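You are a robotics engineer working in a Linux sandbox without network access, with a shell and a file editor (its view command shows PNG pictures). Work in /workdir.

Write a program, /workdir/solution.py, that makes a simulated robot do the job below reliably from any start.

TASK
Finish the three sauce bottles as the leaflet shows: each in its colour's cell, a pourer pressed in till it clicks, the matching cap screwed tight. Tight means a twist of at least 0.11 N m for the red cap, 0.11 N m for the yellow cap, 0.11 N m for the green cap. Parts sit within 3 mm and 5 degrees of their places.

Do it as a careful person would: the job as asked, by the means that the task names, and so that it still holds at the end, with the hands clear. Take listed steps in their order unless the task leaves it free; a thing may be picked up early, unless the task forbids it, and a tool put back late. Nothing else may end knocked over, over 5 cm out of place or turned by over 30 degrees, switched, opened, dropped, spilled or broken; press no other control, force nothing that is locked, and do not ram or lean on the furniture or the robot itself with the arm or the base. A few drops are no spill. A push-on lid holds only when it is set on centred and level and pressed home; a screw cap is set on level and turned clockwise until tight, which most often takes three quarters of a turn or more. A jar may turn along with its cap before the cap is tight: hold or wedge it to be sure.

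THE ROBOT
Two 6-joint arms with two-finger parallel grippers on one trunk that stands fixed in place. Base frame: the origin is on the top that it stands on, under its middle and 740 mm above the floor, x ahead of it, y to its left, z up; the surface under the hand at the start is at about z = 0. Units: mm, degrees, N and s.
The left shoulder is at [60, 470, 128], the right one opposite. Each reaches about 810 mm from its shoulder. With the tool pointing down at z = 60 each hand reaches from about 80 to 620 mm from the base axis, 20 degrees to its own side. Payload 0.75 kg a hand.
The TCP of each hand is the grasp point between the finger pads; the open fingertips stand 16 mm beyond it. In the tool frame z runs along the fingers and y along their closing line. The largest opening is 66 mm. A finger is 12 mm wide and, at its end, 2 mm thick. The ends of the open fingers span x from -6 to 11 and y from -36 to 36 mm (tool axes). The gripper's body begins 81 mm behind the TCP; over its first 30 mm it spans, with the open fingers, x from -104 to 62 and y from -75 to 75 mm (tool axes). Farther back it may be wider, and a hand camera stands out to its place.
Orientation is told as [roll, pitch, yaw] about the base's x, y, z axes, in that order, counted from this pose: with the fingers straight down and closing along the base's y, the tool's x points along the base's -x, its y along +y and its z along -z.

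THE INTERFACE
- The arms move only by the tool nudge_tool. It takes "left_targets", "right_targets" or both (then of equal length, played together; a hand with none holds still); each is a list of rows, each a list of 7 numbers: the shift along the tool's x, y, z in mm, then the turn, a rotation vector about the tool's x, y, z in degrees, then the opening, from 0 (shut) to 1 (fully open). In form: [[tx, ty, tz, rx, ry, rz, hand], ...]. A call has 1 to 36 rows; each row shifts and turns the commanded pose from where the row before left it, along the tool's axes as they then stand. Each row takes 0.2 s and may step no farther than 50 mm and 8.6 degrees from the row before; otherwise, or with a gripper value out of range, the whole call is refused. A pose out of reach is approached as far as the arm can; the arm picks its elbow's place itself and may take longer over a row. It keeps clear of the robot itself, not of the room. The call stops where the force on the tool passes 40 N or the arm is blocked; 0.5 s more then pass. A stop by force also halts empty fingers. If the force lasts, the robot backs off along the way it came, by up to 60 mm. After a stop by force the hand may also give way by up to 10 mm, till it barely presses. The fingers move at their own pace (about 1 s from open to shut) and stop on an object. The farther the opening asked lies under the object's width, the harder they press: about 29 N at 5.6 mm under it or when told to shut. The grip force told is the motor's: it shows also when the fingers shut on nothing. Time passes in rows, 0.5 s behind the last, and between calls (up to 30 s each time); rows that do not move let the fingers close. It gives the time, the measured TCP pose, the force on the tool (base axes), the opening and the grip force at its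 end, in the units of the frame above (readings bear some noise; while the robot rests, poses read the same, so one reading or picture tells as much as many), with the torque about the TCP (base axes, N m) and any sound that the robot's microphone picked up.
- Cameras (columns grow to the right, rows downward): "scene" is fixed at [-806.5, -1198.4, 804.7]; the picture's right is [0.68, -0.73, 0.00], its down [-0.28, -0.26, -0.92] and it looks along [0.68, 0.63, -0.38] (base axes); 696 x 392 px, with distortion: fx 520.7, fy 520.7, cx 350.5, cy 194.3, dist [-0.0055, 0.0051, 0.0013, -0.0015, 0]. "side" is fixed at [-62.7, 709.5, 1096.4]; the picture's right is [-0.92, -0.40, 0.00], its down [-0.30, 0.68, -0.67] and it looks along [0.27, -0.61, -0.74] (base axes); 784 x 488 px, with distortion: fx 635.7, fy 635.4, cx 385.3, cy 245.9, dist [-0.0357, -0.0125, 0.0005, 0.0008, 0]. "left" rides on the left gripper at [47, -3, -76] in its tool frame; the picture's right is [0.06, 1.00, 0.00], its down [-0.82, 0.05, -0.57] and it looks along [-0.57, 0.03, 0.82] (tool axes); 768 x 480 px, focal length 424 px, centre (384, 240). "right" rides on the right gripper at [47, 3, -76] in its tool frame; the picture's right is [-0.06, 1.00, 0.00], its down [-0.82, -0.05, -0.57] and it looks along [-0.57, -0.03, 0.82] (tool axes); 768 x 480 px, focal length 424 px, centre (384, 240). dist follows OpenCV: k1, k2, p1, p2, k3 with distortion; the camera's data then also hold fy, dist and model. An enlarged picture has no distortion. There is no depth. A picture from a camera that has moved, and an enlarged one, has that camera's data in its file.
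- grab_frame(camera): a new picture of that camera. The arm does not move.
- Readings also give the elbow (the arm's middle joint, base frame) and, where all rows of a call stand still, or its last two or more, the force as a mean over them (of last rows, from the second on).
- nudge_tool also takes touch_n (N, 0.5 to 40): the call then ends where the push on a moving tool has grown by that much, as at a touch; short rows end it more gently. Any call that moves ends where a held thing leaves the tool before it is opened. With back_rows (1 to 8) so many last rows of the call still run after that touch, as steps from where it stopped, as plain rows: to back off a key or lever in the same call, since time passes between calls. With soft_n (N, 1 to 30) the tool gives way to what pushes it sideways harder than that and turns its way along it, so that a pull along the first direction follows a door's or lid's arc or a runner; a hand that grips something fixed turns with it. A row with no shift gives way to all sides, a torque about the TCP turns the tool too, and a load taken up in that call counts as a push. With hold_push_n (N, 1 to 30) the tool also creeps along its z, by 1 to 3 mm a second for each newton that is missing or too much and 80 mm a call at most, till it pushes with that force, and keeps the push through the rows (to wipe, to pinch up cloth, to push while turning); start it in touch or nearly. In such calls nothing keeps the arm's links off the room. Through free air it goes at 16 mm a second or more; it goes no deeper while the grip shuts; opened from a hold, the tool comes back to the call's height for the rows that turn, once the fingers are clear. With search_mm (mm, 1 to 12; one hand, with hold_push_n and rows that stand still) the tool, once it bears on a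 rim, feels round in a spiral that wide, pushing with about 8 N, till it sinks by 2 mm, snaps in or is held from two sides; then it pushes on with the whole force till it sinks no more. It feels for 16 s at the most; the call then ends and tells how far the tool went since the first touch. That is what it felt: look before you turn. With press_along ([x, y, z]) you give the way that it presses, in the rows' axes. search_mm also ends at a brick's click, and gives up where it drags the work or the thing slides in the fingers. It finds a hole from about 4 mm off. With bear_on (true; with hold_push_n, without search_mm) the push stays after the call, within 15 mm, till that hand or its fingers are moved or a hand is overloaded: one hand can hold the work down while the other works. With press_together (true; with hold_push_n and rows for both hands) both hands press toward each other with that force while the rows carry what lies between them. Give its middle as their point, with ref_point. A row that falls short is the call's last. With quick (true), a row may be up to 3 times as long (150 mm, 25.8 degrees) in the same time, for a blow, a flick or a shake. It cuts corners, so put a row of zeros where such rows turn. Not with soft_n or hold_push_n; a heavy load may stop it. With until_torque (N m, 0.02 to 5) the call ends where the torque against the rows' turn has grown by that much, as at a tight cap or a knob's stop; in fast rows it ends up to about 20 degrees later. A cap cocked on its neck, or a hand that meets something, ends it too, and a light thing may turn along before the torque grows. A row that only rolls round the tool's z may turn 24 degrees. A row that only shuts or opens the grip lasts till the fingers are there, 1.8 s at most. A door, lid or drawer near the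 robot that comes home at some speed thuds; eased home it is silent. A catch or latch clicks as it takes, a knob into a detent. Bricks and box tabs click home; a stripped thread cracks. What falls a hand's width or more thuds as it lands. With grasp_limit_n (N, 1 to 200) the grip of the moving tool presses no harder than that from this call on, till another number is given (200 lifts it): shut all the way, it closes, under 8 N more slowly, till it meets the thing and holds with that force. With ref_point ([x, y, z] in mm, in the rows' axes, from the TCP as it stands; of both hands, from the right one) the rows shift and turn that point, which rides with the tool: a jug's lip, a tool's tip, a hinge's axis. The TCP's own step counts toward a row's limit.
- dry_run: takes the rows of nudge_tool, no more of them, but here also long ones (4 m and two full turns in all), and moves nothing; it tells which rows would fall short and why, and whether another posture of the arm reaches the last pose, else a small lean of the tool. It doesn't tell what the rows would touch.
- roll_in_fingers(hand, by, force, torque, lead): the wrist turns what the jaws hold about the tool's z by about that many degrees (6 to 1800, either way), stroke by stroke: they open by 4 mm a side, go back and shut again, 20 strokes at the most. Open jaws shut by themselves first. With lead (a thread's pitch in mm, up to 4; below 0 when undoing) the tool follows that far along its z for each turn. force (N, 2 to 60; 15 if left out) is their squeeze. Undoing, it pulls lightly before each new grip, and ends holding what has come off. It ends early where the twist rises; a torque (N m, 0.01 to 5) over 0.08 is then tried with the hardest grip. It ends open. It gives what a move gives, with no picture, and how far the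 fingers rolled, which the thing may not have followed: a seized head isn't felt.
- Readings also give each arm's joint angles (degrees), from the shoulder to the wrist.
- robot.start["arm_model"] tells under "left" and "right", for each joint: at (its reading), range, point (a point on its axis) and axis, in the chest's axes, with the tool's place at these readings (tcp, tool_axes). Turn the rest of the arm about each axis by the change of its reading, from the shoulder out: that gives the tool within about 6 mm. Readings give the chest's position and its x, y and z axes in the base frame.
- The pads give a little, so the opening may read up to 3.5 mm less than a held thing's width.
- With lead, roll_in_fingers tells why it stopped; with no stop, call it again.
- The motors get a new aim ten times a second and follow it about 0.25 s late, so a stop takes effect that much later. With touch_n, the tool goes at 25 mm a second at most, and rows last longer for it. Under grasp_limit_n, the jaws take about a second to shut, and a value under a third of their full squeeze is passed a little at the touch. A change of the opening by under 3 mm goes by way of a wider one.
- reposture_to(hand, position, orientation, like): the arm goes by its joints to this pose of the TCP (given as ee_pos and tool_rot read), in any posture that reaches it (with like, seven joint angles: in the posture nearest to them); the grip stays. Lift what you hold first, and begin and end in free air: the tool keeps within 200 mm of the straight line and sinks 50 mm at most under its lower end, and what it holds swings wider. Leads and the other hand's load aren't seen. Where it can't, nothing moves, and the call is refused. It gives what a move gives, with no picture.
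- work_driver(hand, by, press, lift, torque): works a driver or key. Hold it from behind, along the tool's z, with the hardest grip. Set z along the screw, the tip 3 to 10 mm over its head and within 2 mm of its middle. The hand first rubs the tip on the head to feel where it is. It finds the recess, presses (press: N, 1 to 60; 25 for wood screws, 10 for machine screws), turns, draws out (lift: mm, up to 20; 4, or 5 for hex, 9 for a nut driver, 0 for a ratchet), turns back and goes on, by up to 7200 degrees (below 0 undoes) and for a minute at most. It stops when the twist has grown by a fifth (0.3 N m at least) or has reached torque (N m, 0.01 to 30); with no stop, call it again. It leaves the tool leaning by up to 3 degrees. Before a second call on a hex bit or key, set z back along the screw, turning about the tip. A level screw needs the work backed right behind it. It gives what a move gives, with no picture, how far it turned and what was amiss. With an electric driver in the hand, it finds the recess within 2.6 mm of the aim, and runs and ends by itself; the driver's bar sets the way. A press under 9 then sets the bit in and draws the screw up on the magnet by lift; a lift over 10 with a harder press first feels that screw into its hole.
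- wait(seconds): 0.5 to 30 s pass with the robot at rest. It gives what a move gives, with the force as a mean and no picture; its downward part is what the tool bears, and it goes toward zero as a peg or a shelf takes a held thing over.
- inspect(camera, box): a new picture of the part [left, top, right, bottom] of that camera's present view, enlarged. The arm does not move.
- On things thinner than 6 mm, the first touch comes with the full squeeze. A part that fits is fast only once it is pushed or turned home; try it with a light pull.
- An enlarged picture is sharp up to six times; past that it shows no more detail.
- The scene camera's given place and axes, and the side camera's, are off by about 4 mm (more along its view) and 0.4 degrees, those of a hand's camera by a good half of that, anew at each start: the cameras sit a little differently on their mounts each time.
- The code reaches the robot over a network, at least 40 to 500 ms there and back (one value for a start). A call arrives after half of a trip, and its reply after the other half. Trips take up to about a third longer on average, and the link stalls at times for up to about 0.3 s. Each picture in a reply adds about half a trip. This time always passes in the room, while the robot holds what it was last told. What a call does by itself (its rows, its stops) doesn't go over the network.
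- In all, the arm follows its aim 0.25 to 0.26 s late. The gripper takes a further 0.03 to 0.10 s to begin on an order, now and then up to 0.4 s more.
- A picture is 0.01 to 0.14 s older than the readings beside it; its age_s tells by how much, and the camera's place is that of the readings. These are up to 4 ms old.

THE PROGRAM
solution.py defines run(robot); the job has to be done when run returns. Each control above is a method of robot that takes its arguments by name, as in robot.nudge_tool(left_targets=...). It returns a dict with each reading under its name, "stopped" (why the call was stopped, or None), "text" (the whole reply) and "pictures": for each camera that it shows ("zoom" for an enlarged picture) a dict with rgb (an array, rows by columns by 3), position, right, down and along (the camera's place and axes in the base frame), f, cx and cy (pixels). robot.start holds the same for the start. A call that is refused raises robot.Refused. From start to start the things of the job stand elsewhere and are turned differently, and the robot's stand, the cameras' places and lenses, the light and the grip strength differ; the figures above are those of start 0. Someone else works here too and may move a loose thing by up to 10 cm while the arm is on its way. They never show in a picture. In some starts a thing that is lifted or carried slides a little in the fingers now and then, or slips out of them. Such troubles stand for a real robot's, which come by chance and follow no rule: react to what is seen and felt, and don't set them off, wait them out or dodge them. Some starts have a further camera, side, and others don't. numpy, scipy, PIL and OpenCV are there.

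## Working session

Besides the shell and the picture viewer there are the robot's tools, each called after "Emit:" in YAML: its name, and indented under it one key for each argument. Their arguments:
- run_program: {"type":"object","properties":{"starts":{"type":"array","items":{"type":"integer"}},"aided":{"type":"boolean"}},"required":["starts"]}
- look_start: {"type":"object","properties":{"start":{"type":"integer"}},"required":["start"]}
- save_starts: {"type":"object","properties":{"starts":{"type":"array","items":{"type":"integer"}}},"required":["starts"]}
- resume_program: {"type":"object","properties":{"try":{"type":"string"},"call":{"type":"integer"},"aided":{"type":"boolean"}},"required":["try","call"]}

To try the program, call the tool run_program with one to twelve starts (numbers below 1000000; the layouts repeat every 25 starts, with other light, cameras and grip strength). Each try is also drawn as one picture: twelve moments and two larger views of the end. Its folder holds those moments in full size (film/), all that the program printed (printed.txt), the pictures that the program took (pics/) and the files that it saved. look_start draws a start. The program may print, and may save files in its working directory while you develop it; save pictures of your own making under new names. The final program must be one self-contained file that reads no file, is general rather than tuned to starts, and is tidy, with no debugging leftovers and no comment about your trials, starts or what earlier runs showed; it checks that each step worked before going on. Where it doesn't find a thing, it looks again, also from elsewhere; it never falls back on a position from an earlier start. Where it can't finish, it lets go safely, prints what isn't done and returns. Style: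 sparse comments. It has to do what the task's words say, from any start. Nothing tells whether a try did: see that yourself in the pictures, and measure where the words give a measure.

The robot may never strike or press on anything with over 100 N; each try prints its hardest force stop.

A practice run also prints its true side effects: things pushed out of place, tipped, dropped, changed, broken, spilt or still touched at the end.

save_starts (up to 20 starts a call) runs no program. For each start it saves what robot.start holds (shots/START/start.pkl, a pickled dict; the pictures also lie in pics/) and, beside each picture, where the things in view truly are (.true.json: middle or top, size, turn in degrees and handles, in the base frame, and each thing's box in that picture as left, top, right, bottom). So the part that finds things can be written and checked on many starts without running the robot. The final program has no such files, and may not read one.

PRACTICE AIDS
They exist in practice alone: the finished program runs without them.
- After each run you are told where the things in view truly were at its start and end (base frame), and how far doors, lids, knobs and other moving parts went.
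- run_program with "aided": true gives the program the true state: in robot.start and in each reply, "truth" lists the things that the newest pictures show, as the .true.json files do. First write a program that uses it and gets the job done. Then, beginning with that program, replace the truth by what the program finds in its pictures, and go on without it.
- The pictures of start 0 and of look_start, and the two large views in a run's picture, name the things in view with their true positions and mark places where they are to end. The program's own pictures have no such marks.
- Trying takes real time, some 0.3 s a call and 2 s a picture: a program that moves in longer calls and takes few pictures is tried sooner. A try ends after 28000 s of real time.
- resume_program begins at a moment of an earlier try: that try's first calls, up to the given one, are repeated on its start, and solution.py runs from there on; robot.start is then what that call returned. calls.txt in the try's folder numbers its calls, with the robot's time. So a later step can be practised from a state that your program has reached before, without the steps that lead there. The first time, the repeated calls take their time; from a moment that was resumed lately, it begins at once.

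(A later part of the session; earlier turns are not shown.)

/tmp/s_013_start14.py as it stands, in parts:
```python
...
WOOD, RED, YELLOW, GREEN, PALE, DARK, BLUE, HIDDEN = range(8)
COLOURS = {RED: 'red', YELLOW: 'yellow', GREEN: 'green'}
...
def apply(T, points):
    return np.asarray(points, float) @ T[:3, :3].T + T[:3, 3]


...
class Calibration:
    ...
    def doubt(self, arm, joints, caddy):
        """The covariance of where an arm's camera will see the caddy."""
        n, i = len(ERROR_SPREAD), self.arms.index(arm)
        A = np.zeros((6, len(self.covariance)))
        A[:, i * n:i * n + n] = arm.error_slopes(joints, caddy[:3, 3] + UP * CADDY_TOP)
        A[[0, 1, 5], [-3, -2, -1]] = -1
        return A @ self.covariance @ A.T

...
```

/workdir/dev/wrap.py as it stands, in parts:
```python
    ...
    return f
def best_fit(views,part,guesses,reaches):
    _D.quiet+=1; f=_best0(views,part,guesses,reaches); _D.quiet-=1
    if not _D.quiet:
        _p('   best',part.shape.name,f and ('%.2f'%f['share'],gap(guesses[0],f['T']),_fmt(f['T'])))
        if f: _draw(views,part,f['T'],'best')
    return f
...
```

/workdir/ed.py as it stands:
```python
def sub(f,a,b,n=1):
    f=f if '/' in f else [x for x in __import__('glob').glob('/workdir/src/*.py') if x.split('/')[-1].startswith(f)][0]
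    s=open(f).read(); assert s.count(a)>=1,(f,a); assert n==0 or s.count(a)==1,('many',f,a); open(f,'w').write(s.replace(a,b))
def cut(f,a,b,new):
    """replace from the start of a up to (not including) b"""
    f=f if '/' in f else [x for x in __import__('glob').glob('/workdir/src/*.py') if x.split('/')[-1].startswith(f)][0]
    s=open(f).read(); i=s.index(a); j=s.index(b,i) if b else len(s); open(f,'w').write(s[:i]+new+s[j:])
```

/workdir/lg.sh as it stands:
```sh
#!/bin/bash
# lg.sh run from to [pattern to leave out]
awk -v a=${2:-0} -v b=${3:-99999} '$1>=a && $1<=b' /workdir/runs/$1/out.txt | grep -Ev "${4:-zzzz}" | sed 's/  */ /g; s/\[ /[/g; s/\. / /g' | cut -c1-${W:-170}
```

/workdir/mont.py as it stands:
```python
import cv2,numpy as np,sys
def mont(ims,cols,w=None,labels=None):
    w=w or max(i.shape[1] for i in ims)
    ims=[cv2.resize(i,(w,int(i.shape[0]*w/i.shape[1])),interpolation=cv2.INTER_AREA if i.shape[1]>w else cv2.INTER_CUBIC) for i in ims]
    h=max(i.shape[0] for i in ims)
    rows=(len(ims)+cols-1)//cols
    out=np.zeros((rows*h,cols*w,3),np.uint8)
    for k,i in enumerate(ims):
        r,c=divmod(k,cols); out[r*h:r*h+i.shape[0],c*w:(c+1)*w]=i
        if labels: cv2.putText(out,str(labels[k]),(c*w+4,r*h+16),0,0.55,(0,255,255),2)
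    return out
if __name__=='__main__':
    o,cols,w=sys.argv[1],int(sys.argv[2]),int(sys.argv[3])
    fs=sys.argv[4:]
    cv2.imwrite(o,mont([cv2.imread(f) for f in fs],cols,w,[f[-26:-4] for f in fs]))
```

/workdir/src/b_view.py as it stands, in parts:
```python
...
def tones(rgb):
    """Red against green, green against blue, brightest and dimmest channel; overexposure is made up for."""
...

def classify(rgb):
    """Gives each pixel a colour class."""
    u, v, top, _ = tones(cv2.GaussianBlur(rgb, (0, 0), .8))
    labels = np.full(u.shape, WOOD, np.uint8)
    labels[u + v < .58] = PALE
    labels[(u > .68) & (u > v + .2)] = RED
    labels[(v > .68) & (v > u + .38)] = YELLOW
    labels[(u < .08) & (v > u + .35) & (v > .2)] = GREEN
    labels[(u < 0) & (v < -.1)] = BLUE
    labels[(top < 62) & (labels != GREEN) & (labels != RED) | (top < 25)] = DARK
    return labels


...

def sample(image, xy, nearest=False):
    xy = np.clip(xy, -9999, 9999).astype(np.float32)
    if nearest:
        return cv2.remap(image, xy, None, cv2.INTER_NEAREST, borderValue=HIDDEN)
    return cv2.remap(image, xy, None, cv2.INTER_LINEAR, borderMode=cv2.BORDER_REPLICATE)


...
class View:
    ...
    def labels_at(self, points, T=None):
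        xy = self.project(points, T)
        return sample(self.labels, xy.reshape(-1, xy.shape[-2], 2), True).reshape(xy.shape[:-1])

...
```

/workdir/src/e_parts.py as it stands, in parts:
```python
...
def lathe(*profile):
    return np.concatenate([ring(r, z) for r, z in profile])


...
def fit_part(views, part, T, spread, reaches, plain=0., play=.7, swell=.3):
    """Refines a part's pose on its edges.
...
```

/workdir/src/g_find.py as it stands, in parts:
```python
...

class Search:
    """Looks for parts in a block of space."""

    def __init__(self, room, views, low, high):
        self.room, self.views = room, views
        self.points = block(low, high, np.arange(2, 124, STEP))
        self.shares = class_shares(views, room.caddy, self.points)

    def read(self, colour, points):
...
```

```bash
cd /workdir; export OMP_NUM_THREADS=1; python3 - <<'E'
from ed import *
cut('b','def classify(rgb):','def sample(image','''def amber(u, top):
    """Above zero for yellow, below for green; green sauce in the shade comes near to yellow in hue."""
    return u - np.maximum(.52 - top / 520, .08)


def classify(rgb):
    """Gives each pixel a colour class."""
    u, v, top, _ = tones(cv2.GaussianBlur(rgb, (0, 0), .8))
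    labels = np.full(u.shape, WOOD, np.uint8)
    labels[u + v < .58] = PALE
    labels[(u > .68) & (u > v + .2)] = RED
    labels[(v > .68) & (v > u + .38)] = YELLOW
    labels[(amber(u, top) < 0) & (v > u + .35) & (v > .2)] = GREEN
    labels[(u < 0) & (v < -.1)] = BLUE
    labels[(top < 62) & (labels != GREEN) & (labels != RED) | (top < 25)] = DARK
    return labels


def likeness(rgb, colours):
    """How well each row of pixels suits its class, from 0 to 1."""
    u, v, top, low = tones(rgb)
    suits = [np.minimum((.85 - np.log((top + 10) / (low + 10))) / .4, (top - 35) / 40),
             np.minimum(u - .55, u - v - .05) / .25,
             np.minimum(np.minimum(v - .5, v - u - .2), 2 * amber(u, top) + .36) / .3,
             np.minimum(.2 - amber(u, top), v - u - .2) / .3]
    return np.clip(np.select([colours[:, None] == c for c in (PALE, RED, YELLOW, GREEN)], suits), 0, 1)


''')
E
python3 exp/fs.py > /tmp/fs1.txt; cat /tmp/fs1.txt
```

```text
2s10  84 77 83 60(0.17/0.00) 70(0.53/0.00) 75(0.72/0.00) 68 67 72
2s17  82 80 85 57(0.11/0.00) 69(0.39/0.00) 66(0.64/0.00) 72 71 71
2s20  88 89 86 70(0.52/0.00) 69(0.70/0.00) 71(0.39/0.00) 72 75 74
3s1   88 78 85 73(0.73/0.00) 70(0.74/0.00) 72(0.48/0.00) 70 71 63
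3s14  89 88 89 71(0.78/0.00) 75(0.84/0.00) 76(0.69/0.00) 64 64 59
3s4   87 84 89 64(0.62/0.00) 62(0.27/0.00) 71(0.29/0.00) 67 71 72
3s9   88 85 80 73(0.44/0.00) 77(0.37/0.00) 69(0.75/0.00) 70 60 67
4s0   87 85 82 66(0.24/0.00) 72(0.65/0.00) 75(0.52/0.00) 77 74 62
4s12  89 88 87 73(0.35/0.00) 73(0.44/0.00) 72(0.23/0.00) 81 73 46
4s13  85 83 85 70(0.28/0.00) 73(0.62/0.00) 71(0.25/0.00) 74 68 68
4s2   87 87 87 65(0.13/0.00) 62(0.38/0.00) 70(0.35/0.00) 71 61 63
4s3   86 86 86 68(0.58/0.00) 76(0.75/0.00) 73(0.61/0.00) 66 55 52
4s5   87 86 87 60(0.13/0.00) 71(0.74/0.00) 75(0.76/0.00) 65 71 64
4s7   82 83 82 72(0.65/0.00) 64(0.48/0.00) 81(0.76/0.00) 70 69 66
5s11  85 81 86 66(0.50/0.00) 72(0.70/0.00) 63(0.51/0.00) 71 70 66
5s15  74 77 75 68(0.49/0.00) 67(0.37/0.00) 73(0.23/0.00) 73 64 67
5s16  88 86 85 64(0.28/0.00) 71(0.65/0.00) 69(0.42/0.00) 78 64 67
5s18  86 87 84 65(0.68/0.00) 70(0.68/0.00) 74(0.70/0.00) 70 69 57
5s19  86 84 84 64(0.49/0.00) 74(0.61/0.00) 67(0.70/0.00) 69 72 67
5s21  78 86 86 63(0.43/0.00) 72(0.59/0.00) 67(0.41/0.00) 71 66 66
5s22  85 82 88 64(0.17/0.00) 70(0.57/0.00) 70(0.63/0.00) 73 71 70
5s23  84 82 90 70(0.76/0.00) 72(0.47/0.00) 75(0.71/0.00) 60 68 67
5s24  76 83 86 66(0.20/0.00) 61(0.18/0.00) 76(0.75/0.00) 68 69 72
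5s6   88 84 84 75(0.75/0.00) 69(0.68/0.00) 73(0.59/0.00) 72 71 66
5s8   85 85 83 60(0.72/0.00) 76(0.65/0.00) 76(0.79/0.00) 68 69 58
```

```bash
cd /workdir; python3 - <<'E'
from ed import *
cut('g','def best_fit(','class Search','''def right_colour(views, part, T):
    """Whether no other sauce's colour shows more on a part than its own."""
    points = lathe(*[(.6 * part.shape.radius, share * part.shape.height) for share in (.15, .35, .7)])
    counts = np.bincount(np.concatenate([view.labels_at(apply(T, points)) for view in views]), minlength=8)
    return counts[part.colour] >= counts[list(COLOURS)].max()


def best_fit(views, part, guesses, reaches):
    """Fits from several starts; upright is given the benefit of the doubt."""
    fits = [fit_part(views, part, T, (6, 6, 6, 15, 15, 15), reaches) for T in guesses]
    fits = [fit for fit in fits if fit and right_colour(views, part, fit['T'])]
    return max(fits, key=lambda fit: fit['share'] + .04 * (fit['T'][2, 2] > .97), default=None)


''')
E
W=170 ./lg.sh 015_start19 88 215 'fit held|NONE|^ *[0-9]+ +[0-9]+ +\. |> find|< find T' | head -110
```

```text
 88 187 hold T[3.5 -0.1 68.4] z[1 0 -100.]
 88 187 caddy left local [0 0.1 0.1 0 0 -0.1]
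 88 187 < line_up T[173 -29.3 80.8] z[0 1 -100.] cpu 6
 89 191 truth red sauce bottle [181.0, -23.0, 92.0] -14.0 0
 89 191 < lower 24.27 
 89 191 < enter T[173 -29.3 80.8] z[0 1 -100.] cpu 6
 89 191 > fasten left T[173 -29.3 80.8] z[0 1 -100.]
 90 194 truth red sauce bottle [180.0, -22.0, 68.0] -14.0 0
 90 194 < lower 0.45 
 90 194 > let_go left
 93 199 < fasten True 
 95 200 caddy left added [-0.3 0.2 -0 0 0 -0.1]
 97 204 caddy left added [0.1 -0.2 -0.1 -0 0 0 ]
 99 212 fit bottle 3 share 0.51 last 0.57 [0.2 0.7 0 0 -0.3 0.3]
 99 212 fit bottle 3 share 0.52 last 0.57 [0.2 0.6 -5.8 -0 -0.3 0.3]
 99 212 fit bottle 3 share 0.52 last 0.58 [0.2 0.6 -11.7 -0.1 -0.3 0.3]
 99 212 < find_seat True 
 99 212 < next_part gbottle[338 197 67.] t0 
 99 212 > finish gbottle[338 197 67.] t0
 99 212 > advance gbottle[338 197 67.] t0
 99 212 < choose [left hold(slant 15 w 42 [-14.1 0 67.2]) T[340.7 194.7 79.5] z[-20 15 -97.]] 
 99 212 > examine left gbottle[338 197 67.] t0
 103 219 caddy left added [0.5 -0.1 -0.6 0.1 0.1 -0 ]
 105 224 best bottle ('0.46', array([-0.3, 0.7, -0.4, 0.2, 0.2, -0 ]), 'T[337.5 197.2 10.5] z[0 0 100.]')
 105 224 < examine [v101 v103 v105] 
 105 224 < choose [left hold(slant 15 w 42 [-14.1 0 67.2]) T[340.7 195.1 79.1] z[-21 16 -97.]] 
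 105 224 > take left gbottle[338 197 67.] t0 hold(slant 15 w 42 [-14.1 0 67.2]) T[340.7 195.1 79.1] z[-21 16 -97.] [v101 v103 v105]
 107 227 fit bottle 4 share 0.51 last 0.70 [-0.5 -0.6 -1.1 -0.3 0.2 0 ]
 108 230 settle 1 [0.4 0.6 -2.6 -0.1 0.3 -0.3]
 110 235 truth green sauce bottle [341.0, 199.0, 66.0] 142.0 0
 110 235 > lift left
 111 238 truth green sauce bottle [342.0, 199.0, 120.0] 142.0 0
 112 238 hold T[-12.3 0.5 69.6] z[24 -0 -97.]
 112 238 < lift v112 
 112 238 > enter left T[322.4 -60.1 82.8] z[-6 -23 -97.]
 112 238 > line_up left T[322.4 -60.1 82.8] z[-6 -23 -97.]
 113 238 hold T[-11.9 0.7 69.7] z[24 -1 -97.]
 114 247 truth green sauce bottle [342.0, -46.0, 171.0] -105.0 3
 115 247 hold T[-11.8 0.8 69.5] z[24 -1 -97.]
 116 252 truth green sauce bottle [315.0, -47.0, 133.0] -104.0 1
 117 252 hold T[-11.9 0.6 69.3] z[24 -0 -97.]
 118 258 truth green sauce bottle [347.0, -33.0, 210.0] -105.0 5
 119 258 hold T[-10.5 0.5 69 ] z[23 -0 -97.]
 119 258 ! line_up TROUBLE its place is not where it was
 119 258 ! enter TROUBLE its place is not where it was
 119 258 ! advance TROUBLE its place is not where it was
 119 258 > free_hands gbottle[337 197 65.] t0
 120 260 truth green sauce bottle [347.0, -31.0, 215.0] -105.0 5
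 121 263 truth green sauce bottle [344.0, -27.0, 249.0] -105.0 10
 121 263 > set_down left 
 122 268 truth green sauce bottle [116.0, 71.0, 88.0] 151.0 3
 123 268 hold T[-11.1 0.1 68.8] z[23 0 -97.]
 123 268 caddy left local [0.2 -0.5 -0.1 0 0.1 0 ]
 124 271 truth green sauce bottle [117.0, 72.0, 61.0] 151.0 1
 125 273 truth green sauce bottle [117.0, 71.0, 56.0] 151.0 1
 125 273 > let_go left
 128 279 > advance gbottle[111 68 56.] t0
 128 279 < choose [right hold(slant 0 w 42 [3.5 0 68.7]) T[112.6 71.4 68.7] z[-0 -0 -100.]] 
 128 279 > examine right gbottle[111 68 56.] t0
 131 286 caddy right local [0.5 -0.1 -0.3 -0 0 0 ]
 135 297 caddy right local [0.4 0.3 -0 -0 -0 0 ]
 135 297 best bottle ('0.47', array([2.1, -0.5, -0.4, -0.7, -0.3, 0.1]), 'T[113 67.9 -0.4] z[-1 1 100.]')
 135 297 < examine [v131 v133 v135] 
 135 297 < choose [right hold(slant 0 w 42 [3.5 0 68.7]) T[114.3 71.8 68.2] z[1 -1 -100.]] 
 135 297 > take right gbottle[113 69 56.] t0 hold(slant 0 w 42 [3.5 0 68.7]) T[114.3 71.8 68.2] z[1 -1 -100.] [v131 v133 v135]
 137 300 caddy right local [0.4 -0.1 -0.2 0 0 0 ]
 137 300 fit bottle 4 share 0.48 last 0.46 [0.3 -0.7 -0.1 -0.1 0.2 0.1]
 138 303 settle 1 [0.9 -0.4 -0.4 -0.5 0.2 -0.1]
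 139 306 ! take TROUBLE the fingers did not get round it
 139 306 ! advance TROUBLE the fingers did not get round it
 139 306 > free_hands gbottle[113 67 56.] t0
 142 311 > advance gbottle[113 67 56.] t0
 142 311 < choose [right hold(slant 0 w 42 [3.5 0 68.7]) T[115 70.3 68.2] z[0 -0 -100.]] 
 142 311 > examine right gbottle[113 67 56.] t0
 144 314 caddy right local [0.5 0.2 -0.1 -0 -0.1 0 ]
 148 323 best bottle ('0.49', array([-1 , -0.4, -0.3, -1.2, 0 , 0.5]), 'T[112.3 66.8 -0.8] z[0 2 100.]')
 148 323 < examine [v144 v146 v148] 
 148 323 < choose [right hold(slant 0 w 42 [3.5 0 68.7]) T[114 71.4 67.8] z[-0 -2 -100.]] 
 148 323 > take right gbottle[112 68 55.] t1 hold(slant 0 w 42 [3.5 0 68.7]) T[114 71.4 67.8] z[-0 -2 -100.] [v144 v146 v148]
 150 330 fit bottle 4 share 0.50 last 0.52 [0.6 0 0 0 0.1 -0.3]
 151 333 settle 1 [0.6 -1 1 0.3 -0.2 -0.2]
 153 338 > lift right
 154 340 truth green sauce bottle [119.0, 70.0, 80.0] 151.0 1
 155 340 hold T[3 0.1 65.4] z[-0 -0 -100.]
 155 340 < lift v155 
 155 340 > enter right T[321.6 -61.8 77.7] z[0 0 -100.]
 155 340 > line_up right T[321.6 -61.8 77.7] z[0 0 -100.]
 156 340 hold T[1.8 -0 65.7] z[1 -0 -100.]
 157 347 truth green sauce bottle [317.0, -87.0, 171.0] 165.0 1
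 158 347 hold T[0.9 -0.3 66.4] z[1 0 -100.]
 159 350 truth green sauce bottle [291.0, -70.0, 133.0] 166.0 1
 160 350 hold T[0.8 -0.2 66.4] z[1 0 -100.]
 161 354 truth green sauce bottle [352.0, -95.0, 203.0] 165.0 0
 162 354 hold T[0.9 -0.1 66.5] z[1 -0 -100.]
 162 354 caddy right local [-0 -1 1.9 0.2 0.6 0.5]
 162 354 < sight_place T[320.6 -64.9 13.3] z[1 -0 100.] 
 163 357 truth green sauce bottle [326.0, -56.0, 125.0] 165.0 0
 164 359 truth green sauce bottle [328.0, -62.0, 110.0] 166.0 1
 168 367 settle 5 [0.2 -0.5 0.3 0.1 -0.1 0.1]
 169 367 hold T[0.9 -0.1 66.5] z[1 -0 -100.]
 169 367 < line_up T[321.5 -63.6 79.8] z[-1 -1 -100.] cpu 8
 170 371 truth green sauce bottle [327.0, -61.0, 92.0] 166.0 1
 170 371 < lower 23.69 
 170 371 < enter T[321.5 -63.6 79.8] z[-1 -1 -100.] cpu 8
 170 371 > fasten right T[321.5 -63.6 79.8] z[-1 -1 -100.]
 171 374 truth green sauce bottle [328.0, -61.0, 69.0] 165.0 1
 171 374 < lower -0.41 
 171 374 > let_go right
 174 380 < fasten True 
 176 381 caddy right local [0.4 -0.1 0.2 -0 0 -0 ]
```

```bash
cd /workdir; r=runs/015_start19; python3 mont.py v/a.jpg 3 1600 $r/z0115_held.jpg $r/z0117_held.jpg $r/z0119_held.jpg $r/z0158_held.jpg $r/z0160_held.jpg $r/z0162_held.jpg; W=200 ./lg.sh 015_start19 180 250 'fit held|NONE|caddy |> find|< find T' | grep -v '^ *2[2-9][0-9] [0-9]*  [lr] ' | head -70
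```

```text
 180 389 fit bottle 3 share 0.34 last 0.16 [-0.6 -1.2 0 -0.3 -0.1 0.3]
 180 389 fit bottle 3 share 0.34 last 0.14 [0.5 -1 -5.4 -0.1 -0.8 0.3]
 180 389 fit bottle 3 share 0.26 last 0.13 [4.4 -2.4 -9.7 -1 -3.4 -0.6]
 180 389 < find_seat True 
 180 389 < next_part ybottle[414 32 22.] t89 
 180 389 > finish ybottle[414 32 22.] t89
 180 389 > advance ybottle[414 32 22.] t89
 180 389 < choose [left hold(slant 97 w 42 [71.9 0 -7.3]) T[410.7 16.2 24 ] z[-1 -13 -99.]] 
 180 389 > examine left ybottle[414 32 22.] t89
 181 396  r 15 [237.7 -431.1 280.4] g 65.5 F [7.3 2.6 7.4] tz 0.01 q6 8.5
 182 400  l 13 [369.7 33.2 160.8] g 65.4 F [-7.2 12.9 -1.8] tz 0.03 q6 123.3
 184 404  l 18 [427.7 105.2 156.6] g 65.4 F [-18.2 12.6 -6.5] tz 0.13 q6 -13.3
 186 407  l 8 [366.5 67.3 170.2] g 65.4 F [9.2 -16.3 2.1] tz 0.18 q6 -19.2
 187 407 best bottle ('0.76', array([-0.5, 0.1, -0.9, 0.5, 0.9, 0 ]), 'T[423.9 87.2 20.8] z[-19 -98 -0.]')
 187 407 < examine [v183 v185 v187] 
 187 407 < choose [left hold(slant 97 w 42 [71.9 0 -7.3]) T[410.2 16.3 22.8] z[-2 -13 -99.]] 
 187 407 > take left ybottle[413 32 21.] t90 hold(slant 97 w 42 [71.9 0 -7.3]) T[410.2 16.3 22.8] z[-2 -13 -99.] [v183 v185 v187]
 188 411  l 6 [419.4 25 85 ] g 59.6 F [-14.9 16.4 -3.1] tz 0.01 q6 -54.0
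 189 411 fit bottle 4 share 0.76 last 0.73 [0.1 -0.2 0 -0.1 0 -0 ]
 190 414  l 7 [418 24.8 73.3] g 59.6 F [1.9 -2.6 5.4] tz 0.03 q6 -54.1
 190 414 settle 1 [0 1.1 -1.7 -0 -0 0.1]
 191 417  l 11 [414.5 16.2 20.1] g 59.6 F [-1.9 2.7 3.3] tz 0.04 q6 -54.5
 192 418  l 3 [414.4 16.4 16.9] g 41.7 F [9 -11.4 8.9] tz 0.02 q6 -54.5
 192 418 > lift left
 193 421 truth yellow sauce bottle [418.0, 38.0, 64.0] 168.0 90
 193 421  l 10 [414.3 17 59.6] g 41.7 F [1 -1.8 -10.7] tz -0.02 q6 -53.8
 194 421 hold T[72.2 0.9 -9.8] z[-99 -1 13.]
 194 421 < lift v194 
 194 421 > set_down left 
 195 426 truth yellow sauce bottle [426.0, 294.0, 54.0] -120.0 90
 195 426  l 13 [441.3 282.2 53 ] g 41.7 F [1.7 0.3 3.3] tz 0.01 q6 -6.4
 196 426 hold T[72.1 1.2 -9.9] z[-99 -2 13.]
 197 428 truth yellow sauce bottle [423.0, 293.0, 27.0] -121.0 90
 197 428  l 5 [439 281 26.1] g 41.7 F [1.3 -0.8 3.3] tz 0.04 q6 -5.5
 198 430 truth yellow sauce bottle [424.0, 294.0, 21.0] -121.0 90
 198 430  l 8 [439.8 282 19.8] g 41.7 F [-0.4 -0.6 13.3] tz -0.07 q6 -5.7
 198 430 > let_go left
 199 432  l 2 [439.8 282 19.9] g 41.7 F [11.4 -3.9 4.3] tz -0.15 q6 -6.5
 200 433  l 2 [437.2 280.7 18.3] g 59.5 F [8.2 -2.9 1.1] tz -0.09 q6 -6.1
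 201 436  l 10 [430.5 289.1 77.5] g 59.5 F [0.4 -0.3 -8.5] tz 0.02 q6 -6.3
 201 436 > advance ybottle[420 289 21.] t89
 201 436 < choose [left hold(slant 52 w 42 [55.8 0 41.8]) T[431.9 282.3 20.1] z[-52 31 -79.]] 
 201 436 > examine left ybottle[420 289 21.] t89
 202 438  l 4 [384.1 321.4 173.8] g 65.7 F [1.9 -0.5 -6.9] tz 0.0 q6 -2.3
 204 443  l 18 [468.4 251 168.6] g 65.7 F [-12.3 10.7 -5.3] tz -0.12 q6 -110.7
 206 446  l 10 [471.6 344.2 158.4] g 65.7 F [15.1 -4.2 -0.1] tz -0.03 q6 -73.2
 207 446 best bottle ('0.75', array([-0.7, -0.4, 0.1, -0.2, 0.1, -0 ]), 'T[371.4 317.7 21 ] z[86 -51 0.]')
 207 446 < examine [v203 v205 v207] 
 207 446 < choose [left hold(slant 52 w 42 [55.8 0 41.8]) T[431.3 281.9 20.3] z[-52 31 -79.]] 
 207 446 > take left ybottle[419 289 21.] t89 hold(slant 52 w 42 [55.8 0 41.8]) T[431.3 281.9 20.3] z[-52 31 -79.] [v203 v205 v207]
 207 446 ! take TROUBLE no clear way
 207 446 ! advance TROUBLE no clear way
 207 446 > free_hands ybottle[419 289 21.] t89
 208 449  l 2 [471.5 343.6 158.7] g 65.7 F [-11.5 4 -4.3] tz -0.03 q6 -73.0
 209 450  l 2 [471.6 343.5 158.8] g 65.7 F [-11.9 4 -3.2] tz -0.02 q6 -73.0
 210 452  l 7 [487.4 340.8 191.8] g 65.7 F [-19.5 4.7 -7.4] tz -0.02 q6 -72.5
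 210 452 > advance ybottle[419 289 21.] t89
 210 452 < choose [left hold(slant 52 w 42 [55.8 0 41.8]) T[431.3 281.9 20.3] z[-52 31 -79.]] 
 210 452 > examine left ybottle[419 289 21.] t89
 211 454  l 3 [477.5 306.7 172.2] g 65.7 F [-1.2 1.3 2.1] tz -0.07 q6 -63.6
 213 457  l 10 [395.9 257 172 ] g 65.7 F [12.3 -10.7 2.5] tz 0.09 q6 8.8
 215 460  l 6 [398.7 335.1 172.2] g 65.7 F [12.2 -6.4 2.3] tz 0.08 q6 -35.3
 216 460 best bottle ('0.69', array([0.1, 0.6, 0.3, 0.3, 0.1, -0.1]), 'T[371.5 318.3 21.3] z[86 -51 -0.]')
 216 460 < examine [v212 v214 v216] 
 216 460 < choose [left hold(slant 52 w 42 [55.8 0 41.8]) T[431.3 282.4 20.3] z[-52 31 -79.]] 
 216 460 > take left ybottle[420 289 21.] t90 hold(slant 52 w 42 [55.8 0 41.8]) T[431.3 282.4 20.3] z[-52 31 -79.] [v212 v214 v216]
 216 460 ! take TROUBLE no clear way
 216 460 ! advance TROUBLE no clear way
 216 460 > free_hands ybottle[420 289 21.] t90
 217 462  l 2 [398.7 335.4 172.3] g 65.7 F [-2.8 1.7 -2.2] tz -0.02 q6 -35.4
```

View /workdir/v/a.jpg

```text
read_image /workdir/v/a.jpg failed: ret.returncode=1, ret.stderr=b'convert: the picture is 4800x2000 pixels; each side may be at most 4096\n'
```

```bash
cd /workdir; r=runs/015_start19; python3 mont.py v/a.jpg 3 600 $r/z0115_held.jpg $r/z0117_held.jpg $r/z0119_held.jpg $r/z0158_held.jpg $r/z0160_held.jpg $r/z0162_held.jpg
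```

```text
(no output)
```

View /workdir/v/a.jpg

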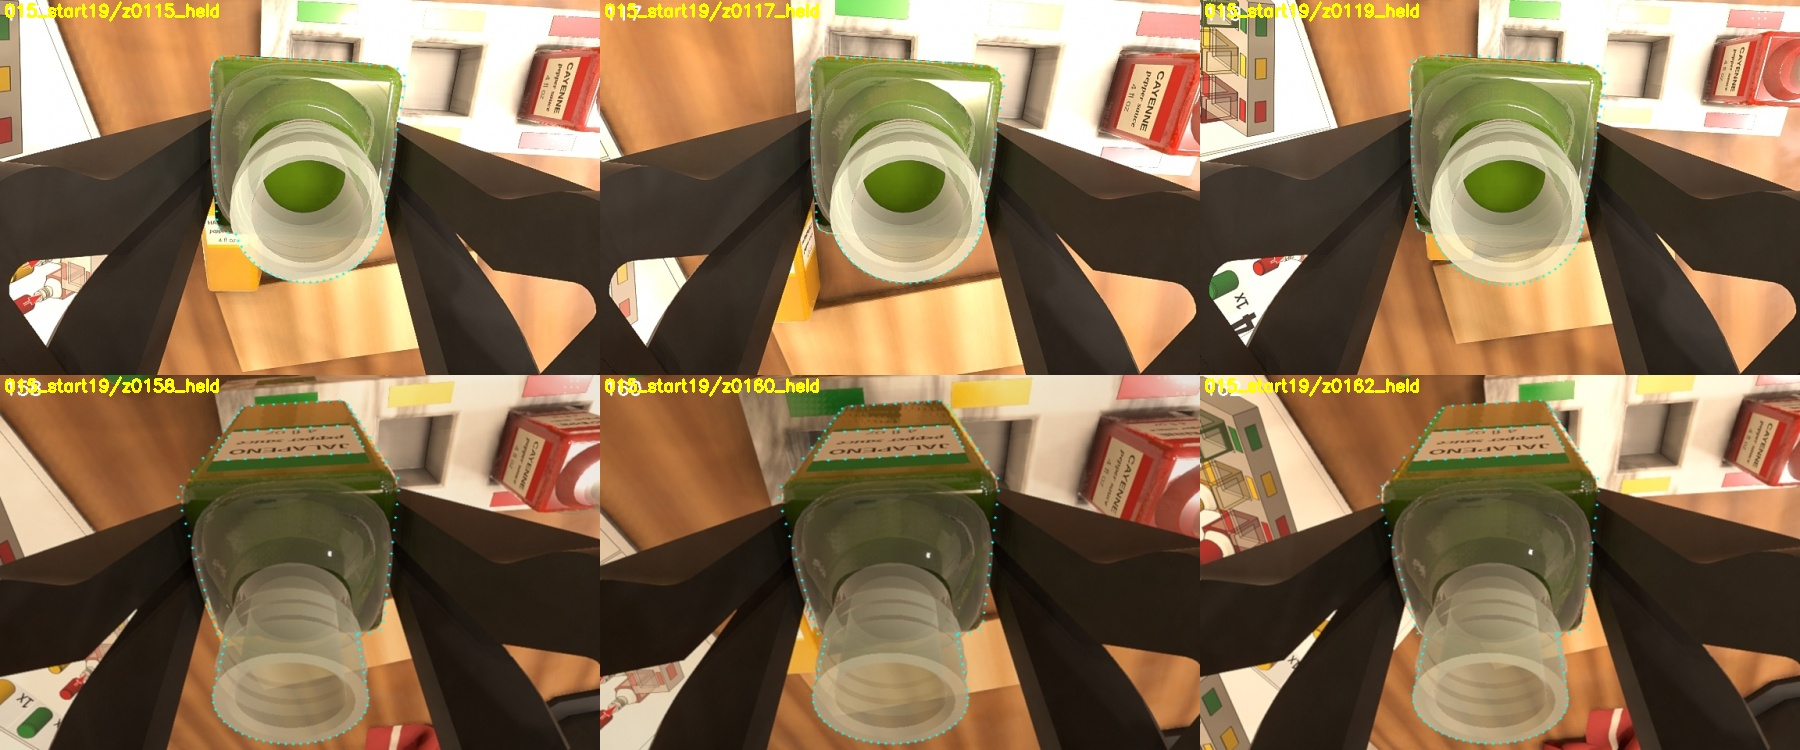

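```bash
cd /workdir && ls && wc -l src/* dev/* && cat mk.sh && cat ed.py
```

```text
__pycache__
dev
ed.py
exp
lg.sh
mk.sh
mont.py
out.txt
pics
runs
shots
solution.py
src
start0
v
   136 src/a_geom.py
   271 src/b_view.py
   175 src/c_arm.py
   146 src/d_move.py
   199 src/e_parts.py
   136 src/f_room.py
   195 src/g_find.py
   221 src/h_plan.py
   240 src/i_rig.py
   296 src/j_job.py
   128 dev/wrap.py
  2143 total
#!/bin/bash
cd /workdir; if [ "$1" = final ]; then cat src/*.py > solution.py; else cat src/*.py dev/wrap.py > solution.py; fi; python3 -m py_compile solution.py && wc -l solution.py
def sub(f,a,b,n=1):
    f=f if '/' in f else [x for x in __import__('glob').glob('/workdir/src/*.py') if x.split('/')[-1].startswith(f)][0]
    s=open(f).read(); assert s.count(a)>=1,(f,a); assert n==0 or s.count(a)==1,('many',f,a); open(f,'w').write(s.replace(a,b))
def cut(f,a,b,new):
    """replace from the start of a up to (not including) b"""
    f=f if '/' in f else [x for x in __import__('glob').glob('/workdir/src/*.py') if x.split('/')[-1].startswith(f)][0]
    s=open(f).read(); i=s.index(a); j=s.index(b,i) if b else len(s); open(f,'w').write(s[:i]+new+s[j:])
```

```bash
cd /workdir && cat src/h_plan.py
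```

```text
# ---------------------------------------------------------------- planning

PAD = np.array([(np.interp(z, [-20, 0, 16], edge), 0, z) for z in TIP - np.arange(45.)
                for edge in ([-15, -7, -1.5], [17, 12, 9])])
DIAGONAL, STEP_COST, LYING_COST = 57., 100., 140.
Hold = collections.namedtuple('Hold', 'T slant width opening cost')


def holds(shape):
    """The ways in which a part can sit in the fingers."""
    for slant in np.arange(-112.5, 113, 7.5):
        R = ry(slant) @ DOWN
        for rank, (depth, low) in enumerate(shape.grips):
            pinch = np.array([0 if shape is CAP and not slant else 3.5, 0, TIP - depth])
            pad = (PAD - pinch) @ R
            T = pose(pinch - R[:, 2] * (low - pad[abs(pad[:, 0]) < shape.radius - 1, 2].min()), R)
            yield Hold(T, abs(slant), shape.width, shape.opening, 6 * rank)
            if shape is BOTTLE:
                yield Hold(T @ pose(R=rz(45)), abs(slant), DIAGONAL, FULL_OPEN, 40)


def snug_holds(shape):
    """Holds by the fingers' ends that serve to get a part out of a tight place."""
    if shape is BOTTLE:
        ways = [(rz(roll), 42 + abs(roll) / 2, -2, at, abs(roll) + abs(at - 50) / 2)
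                for roll in (0, -18, 18) for at in (12, 30, 50, 66, 76)]
    else:
        ways = [(rx(skewed), np.ptp(shape.points @ rx(skewed)[1]), 2.5, shape.middle[2], 30 * (skewed % 90 > 0))
                for skewed in (0, -20, 20, -45, 45, -70, 70, 90)]
    for slant, (R, width, depth, at, cost) in itertools.product(range(-180, 180, 15), ways):
        R = ry(slant) @ DOWN @ R
        yield Hold(pose([3.5, 0, TIP - depth] - R[:, 2] * at, R), 90, width, width + 7, cost)


def drawn_back(tool, shape, hold):
    """The tool's pose, so far back that its fingers are clear of the part."""
    return tool @ pose(-UP * min(TIP - apply(hold, shape.points)[:, 2].min() + 12, 75))


def aligned(tool, hold, T, shape):
    """The tool's pose, turned as little as may be, that brings the part it holds to T."""
    R = (tool @ hold)[:3, :3]
    R = swing(R[:, 2], T[:3, 2]) @ R
    if shape is BOTTLE:
        R = turn(-T[:3, 2] * wrap(heading(T[:3, :3].T @ R[:, 0]), 90)) @ R
    return pose(T[:3, 3], R) @ inv(hold)


def cheapest(costs, judge, limit=np.inf, patience=40):
    """The least sum of a first cost and what judge(index, room left) adds to it, and its index."""
    best, order = None, np.flatnonzero(costs < limit)
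    for k in order[np.argsort(costs.flat[order])]:
        k = np.unravel_index(k, costs.shape)
        if costs[k] > limit - 1 or not patience:
            break
        total = costs[k] + judge(k, limit - costs[k])
        patience -= total < np.inf
        if total < limit:
            limit, best = total, k
    return (np.inf, None) if best is None else (limit, best)


def first_costs(arm, tools, opening, spare=SPARE):
    """What the postures for many tool poses cost; those out of reach or in the table are barred."""
    tilt = np.degrees(np.arccos(np.clip(-tools[..., 2, 2], -1, 1)))
    ends = (tools[..., 2, 3] + tools[..., 2, :3] @ [3.7, 0, TIP] - 5.3 * abs(tools[..., 2, 0])
            - (opening / 2 + 2) * abs(tools[..., 2, 1]))
    palm = (tools[..., 2, 3:] + tools[..., 2, :3] @ PALM[:, :3].T - PALM[:, 3]).min(-1)
    q, left = arm.rough_joints(tools)
    leeway = arm.leeway(np.where(np.arange(6) == 2, np.maximum(q, 30), q))
    cost = (tilt ** 2 / 100 + np.maximum(48 - q[..., 2], 0) + .04 * abs(q[..., 3]) + .02 * abs(q[..., 5])
            + np.maximum(15 - leeway, 0))
    return np.where((tilt < 62) & (ends > .5) & (palm > 2.5) & (left > spare) & (leeway > -3), cost, np.inf)


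def spins(step):
    return np.array([pose(R=rz(a)) for a in range(0, 360, step)])


class Plan:
    """Chooses how to take a part and where to bring it: to its place, or to a spot from which it can get there."""

    def __init__(self, arms, part):
        self.room, self.arms, self.part, self.place = part.room, arms, part, part.room.caddy @ part.home
        self.shape, self.holds = part.shape, list(holds(part.shape))
        self.spins = spins(90 if self.shape is BOTTLE else 15)
        self.direct = np.array([[self.to_place(arm, hold)[0] for hold in self.holds] for arm in arms])
        self.prospects = {}

    def strain(self, arm, poses, opening, skip=()):
        """What speaks against passing through poses."""
        qs = [arm.reach(T) for T in poses]
        if any(q is None for q in qs):
            return np.inf
        free = self.room.clearance(arm, qs, opening, (self.part, *skip)).min()
        return max(16 - free, 0) ** 2 / 6 if free > 2.5 else np.inf

    def to_place(self, arm, hold):
        """The cost of fitting the part from this hold, and the tool's pose when it is home."""
        if hold.slant > self.shape.slant or hold.width != self.shape.width:
            return np.inf, None
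        tools = self.place @ self.spins @ inv(hold.T)
        if self.shape is CAP:
            q, spare = arm.rough_joints(tools)
            costs = first_costs(arm, tools, hold.opening, -10) + 8 * np.maximum(22 - spare, 0) + .06 * (q[:, 5] + 180)
        else:
            costs = first_costs(arm, pose(UP * self.shape.entry) @ tools, hold.opening) + hold.slant / 2
        ups = [0, self.shape.entry + 15]
        cost, k = cheapest(costs, lambda k, _: self.strain(
            arm, [shifted(tools[k], UP * up) for up in ups] + [drawn_back(tools[k], self.shape, hold.T)],
            hold.opening, self.part.beneath))
        return cost, None if k is None else tools[k]

    def first_grasps(self, T, holds):
        """The tool's poses for all holds round a part at T, and their first costs for each arm."""
        if self.shape is not BOTTLE:
            T = pose(T[:3, 3], rz(heading(T[:3, 2])) @ ry(angle(T[:3, 2], UP)))
        tools = T @ self.spins[:, None] @ np.array([inv(hold.T) for hold in holds])
        openings, own = np.array([(hold.opening, hold.cost) for hold in holds]).T
        costs = np.array([first_costs(arm, tools, openings) for arm in self.arms])
        return tools, costs + own + 60 * tools[..., 2, 1] ** 2

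    def grasps(self, T, holds, onward, judge=lambda *_: 0, limit=np.inf):
        """The best grasp of the part at T, given what each arm and hold will cost further on."""
        tools, costs = self.first_grasps(T, holds)

        def judge_grasp(k, room):
            arm, hold, tool = self.arms[k[0]], holds[k[2]], tools[k[1:]]
            poses = [tool, drawn_back(tool, self.shape, hold.T), shifted(tool, UP * 25)]
            cost = self.strain(arm, poses, hold.opening, () if self.part.seat is None else self.part.beneath)
            return cost + judge(k[0], k[2], room - cost) if cost < room else np.inf

        cost, k = cheapest(costs + onward[:, None], judge_grasp, limit)
        return (cost, None, None, None) if k is None else (cost, self.arms[k[0]], holds[k[2]], tools[k[1:]])

    def prospect(self, T):
        """Roughly what it would cost to fit the part from T."""
        slants = np.array([hold.slant for hold in self.holds])
        steps = 1 + np.isinf(self.direct).all(1)[:, None] + (slants > 53) + (slants > 83)
        onward = np.minimum(self.direct, STEP_COST * steps + np.minimum(slants, 53) ** 2 / 100)
        return self.grasps(T, self.holds, onward)[0]

    def spots(self):
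        """Bare places on the table, what each costs for its want of room, and the prospect of standing there."""
        points = grid(np.arange(110, 471, 10), np.arange(-480, 481, 10), [0])
        free = np.minimum(self.free(points), 85) * map_at(self.room.seen, points)
        chosen = []
        for k in np.argsort(.02 * abs(points[:, 1]) - free):
            near = np.linalg.norm(points[chosen] - points[k], axis=1) < 25 + .2 * abs(points[k, 1])
            if free[k] > self.shape.radius + 16 and not near.any():
                chosen.append(k)
        prospects = [self.prospect(pose(points[k])) for k in chosen]
        return points[chosen], (85 - free[chosen]) ** 2 / 150, np.array(prospects)

    def free(self, points):
        return np.minimum(self.room.distance(points * [1, 1, 0], [self.part]), map_at(self.room.cloth, points))

    def set_downs(self, arm, hold):
        """The part's poses for all spots and ways to set it down from a hold, and their first costs."""
        spots, costs, prospects = self.spots
        R = DOWN @ hold.T[:3, :3]
        axis = unit(cross(UP, R[:, 2])) if abs(R[2, 2]) < .99 else np.array([0, 1, 0])
        tilts = np.array(sorted({sign * rest for rest in self.shape.rests for sign in (-1, 1)}))
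        ways = [turn(axis * tilt) @ swing(R[:, 2], UP) @ R for tilt in tilts]
        ways = [pose(-R @ self.shape.middle * [1, 1, 0] - UP * (self.shape.points @ R[2]).min(), R) for R in ways]
        poses = np.reshape([pose(spot) for spot in spots], (-1, 1, 1, 4, 4)) @ spins(30)[:, None] @ ways
        costs = costs + .01 * np.linalg.norm(spots - self.part.centre, axis=1)
        costs = costs[:, None] + np.where(abs(tilts) > 45, LYING_COST, tilts ** 2 / 12 + prospects[:, None])
        return poses, costs[:, None] + first_costs(arm, poses @ inv(hold.T), hold.opening)

    def to_table(self, arm, hold, limit=np.inf):
        """The cost of setting the part down from this hold and going on from there, and the tool's pose for it."""
        poses, costs = self.set_downs(arm, hold)

        def judge(k, room):
            T, tool, balls = poses[k], poses[k] @ inv(hold.T), self.shape.balls
            lying, key = T[2, 2] < .7, (k[0], round(heading(T[:3, 2]) / 30) % 12, hold.width)
            if lying and key not in self.prospects:
                tight = (self.free(apply(T, balls[:, :3])) - balls[:, 3]).min() < 12
                self.prospects[key] = np.inf if tight else max(self.prospect(T) - LYING_COST, 0)
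            cost = self.prospects[key] if lying else 0
            if cost < room:
                cost += self.strain(arm, [tool, drawn_back(tool, self.shape, hold.T), shifted(tool, UP * 30)], hold.opening)
            return cost

        cost, k = cheapest(costs, judge, limit, 25)
        return cost, None if k is None else poses[k] @ inv(hold.T)

    def detour(self, holds, shunned, limit):
        """The best grasp for setting the part down elsewhere."""
        usable = np.isfinite(self.first_grasps(self.part.T, holds)[1]).any(1)
        least = np.array([[self.set_downs(arm, hold)[1].min(initial=np.inf) if usable[i, j] else np.inf
                           for j, hold in enumerate(holds)] for i, arm in enumerate(self.arms)])
        known = {}

        def judge(i, j, room):
            if (i, j) not in known:
                known[i, j] = self.to_table(self.arms[i], holds[j], least[i, j] + room + 20)[0] - least[i, j]
            return known[i, j]

        return self.grasps(self.part.T, holds, STEP_COST + least + shunned, judge, limit)

    def choose(self, favourite=None):
        """The best arm, hold and tool pose to take the part with."""
        shunned = np.array([[25 * (favourite not in (None, arm))] for arm in self.arms])
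        best = self.grasps(self.part.T, self.holds, self.direct + shunned)
        if best[0] > STEP_COST:
            best = min(best, self.detour(self.holds, shunned, best[0]), key=lambda grasp: grasp[0])
        if best[0] == np.inf:
            best = self.detour(list(snug_holds(self.shape)), shunned, np.inf)
        if best[0] == np.inf:
            raise Trouble('no way to take it')
        return best[1:]


def standing(T):
    """The upright pose on the table that a leaning part drops into."""
    return pose(T[:3, 3] * [1, 1, 0], swing(T[:3, 2], UP) @ T[:3, :3])
```

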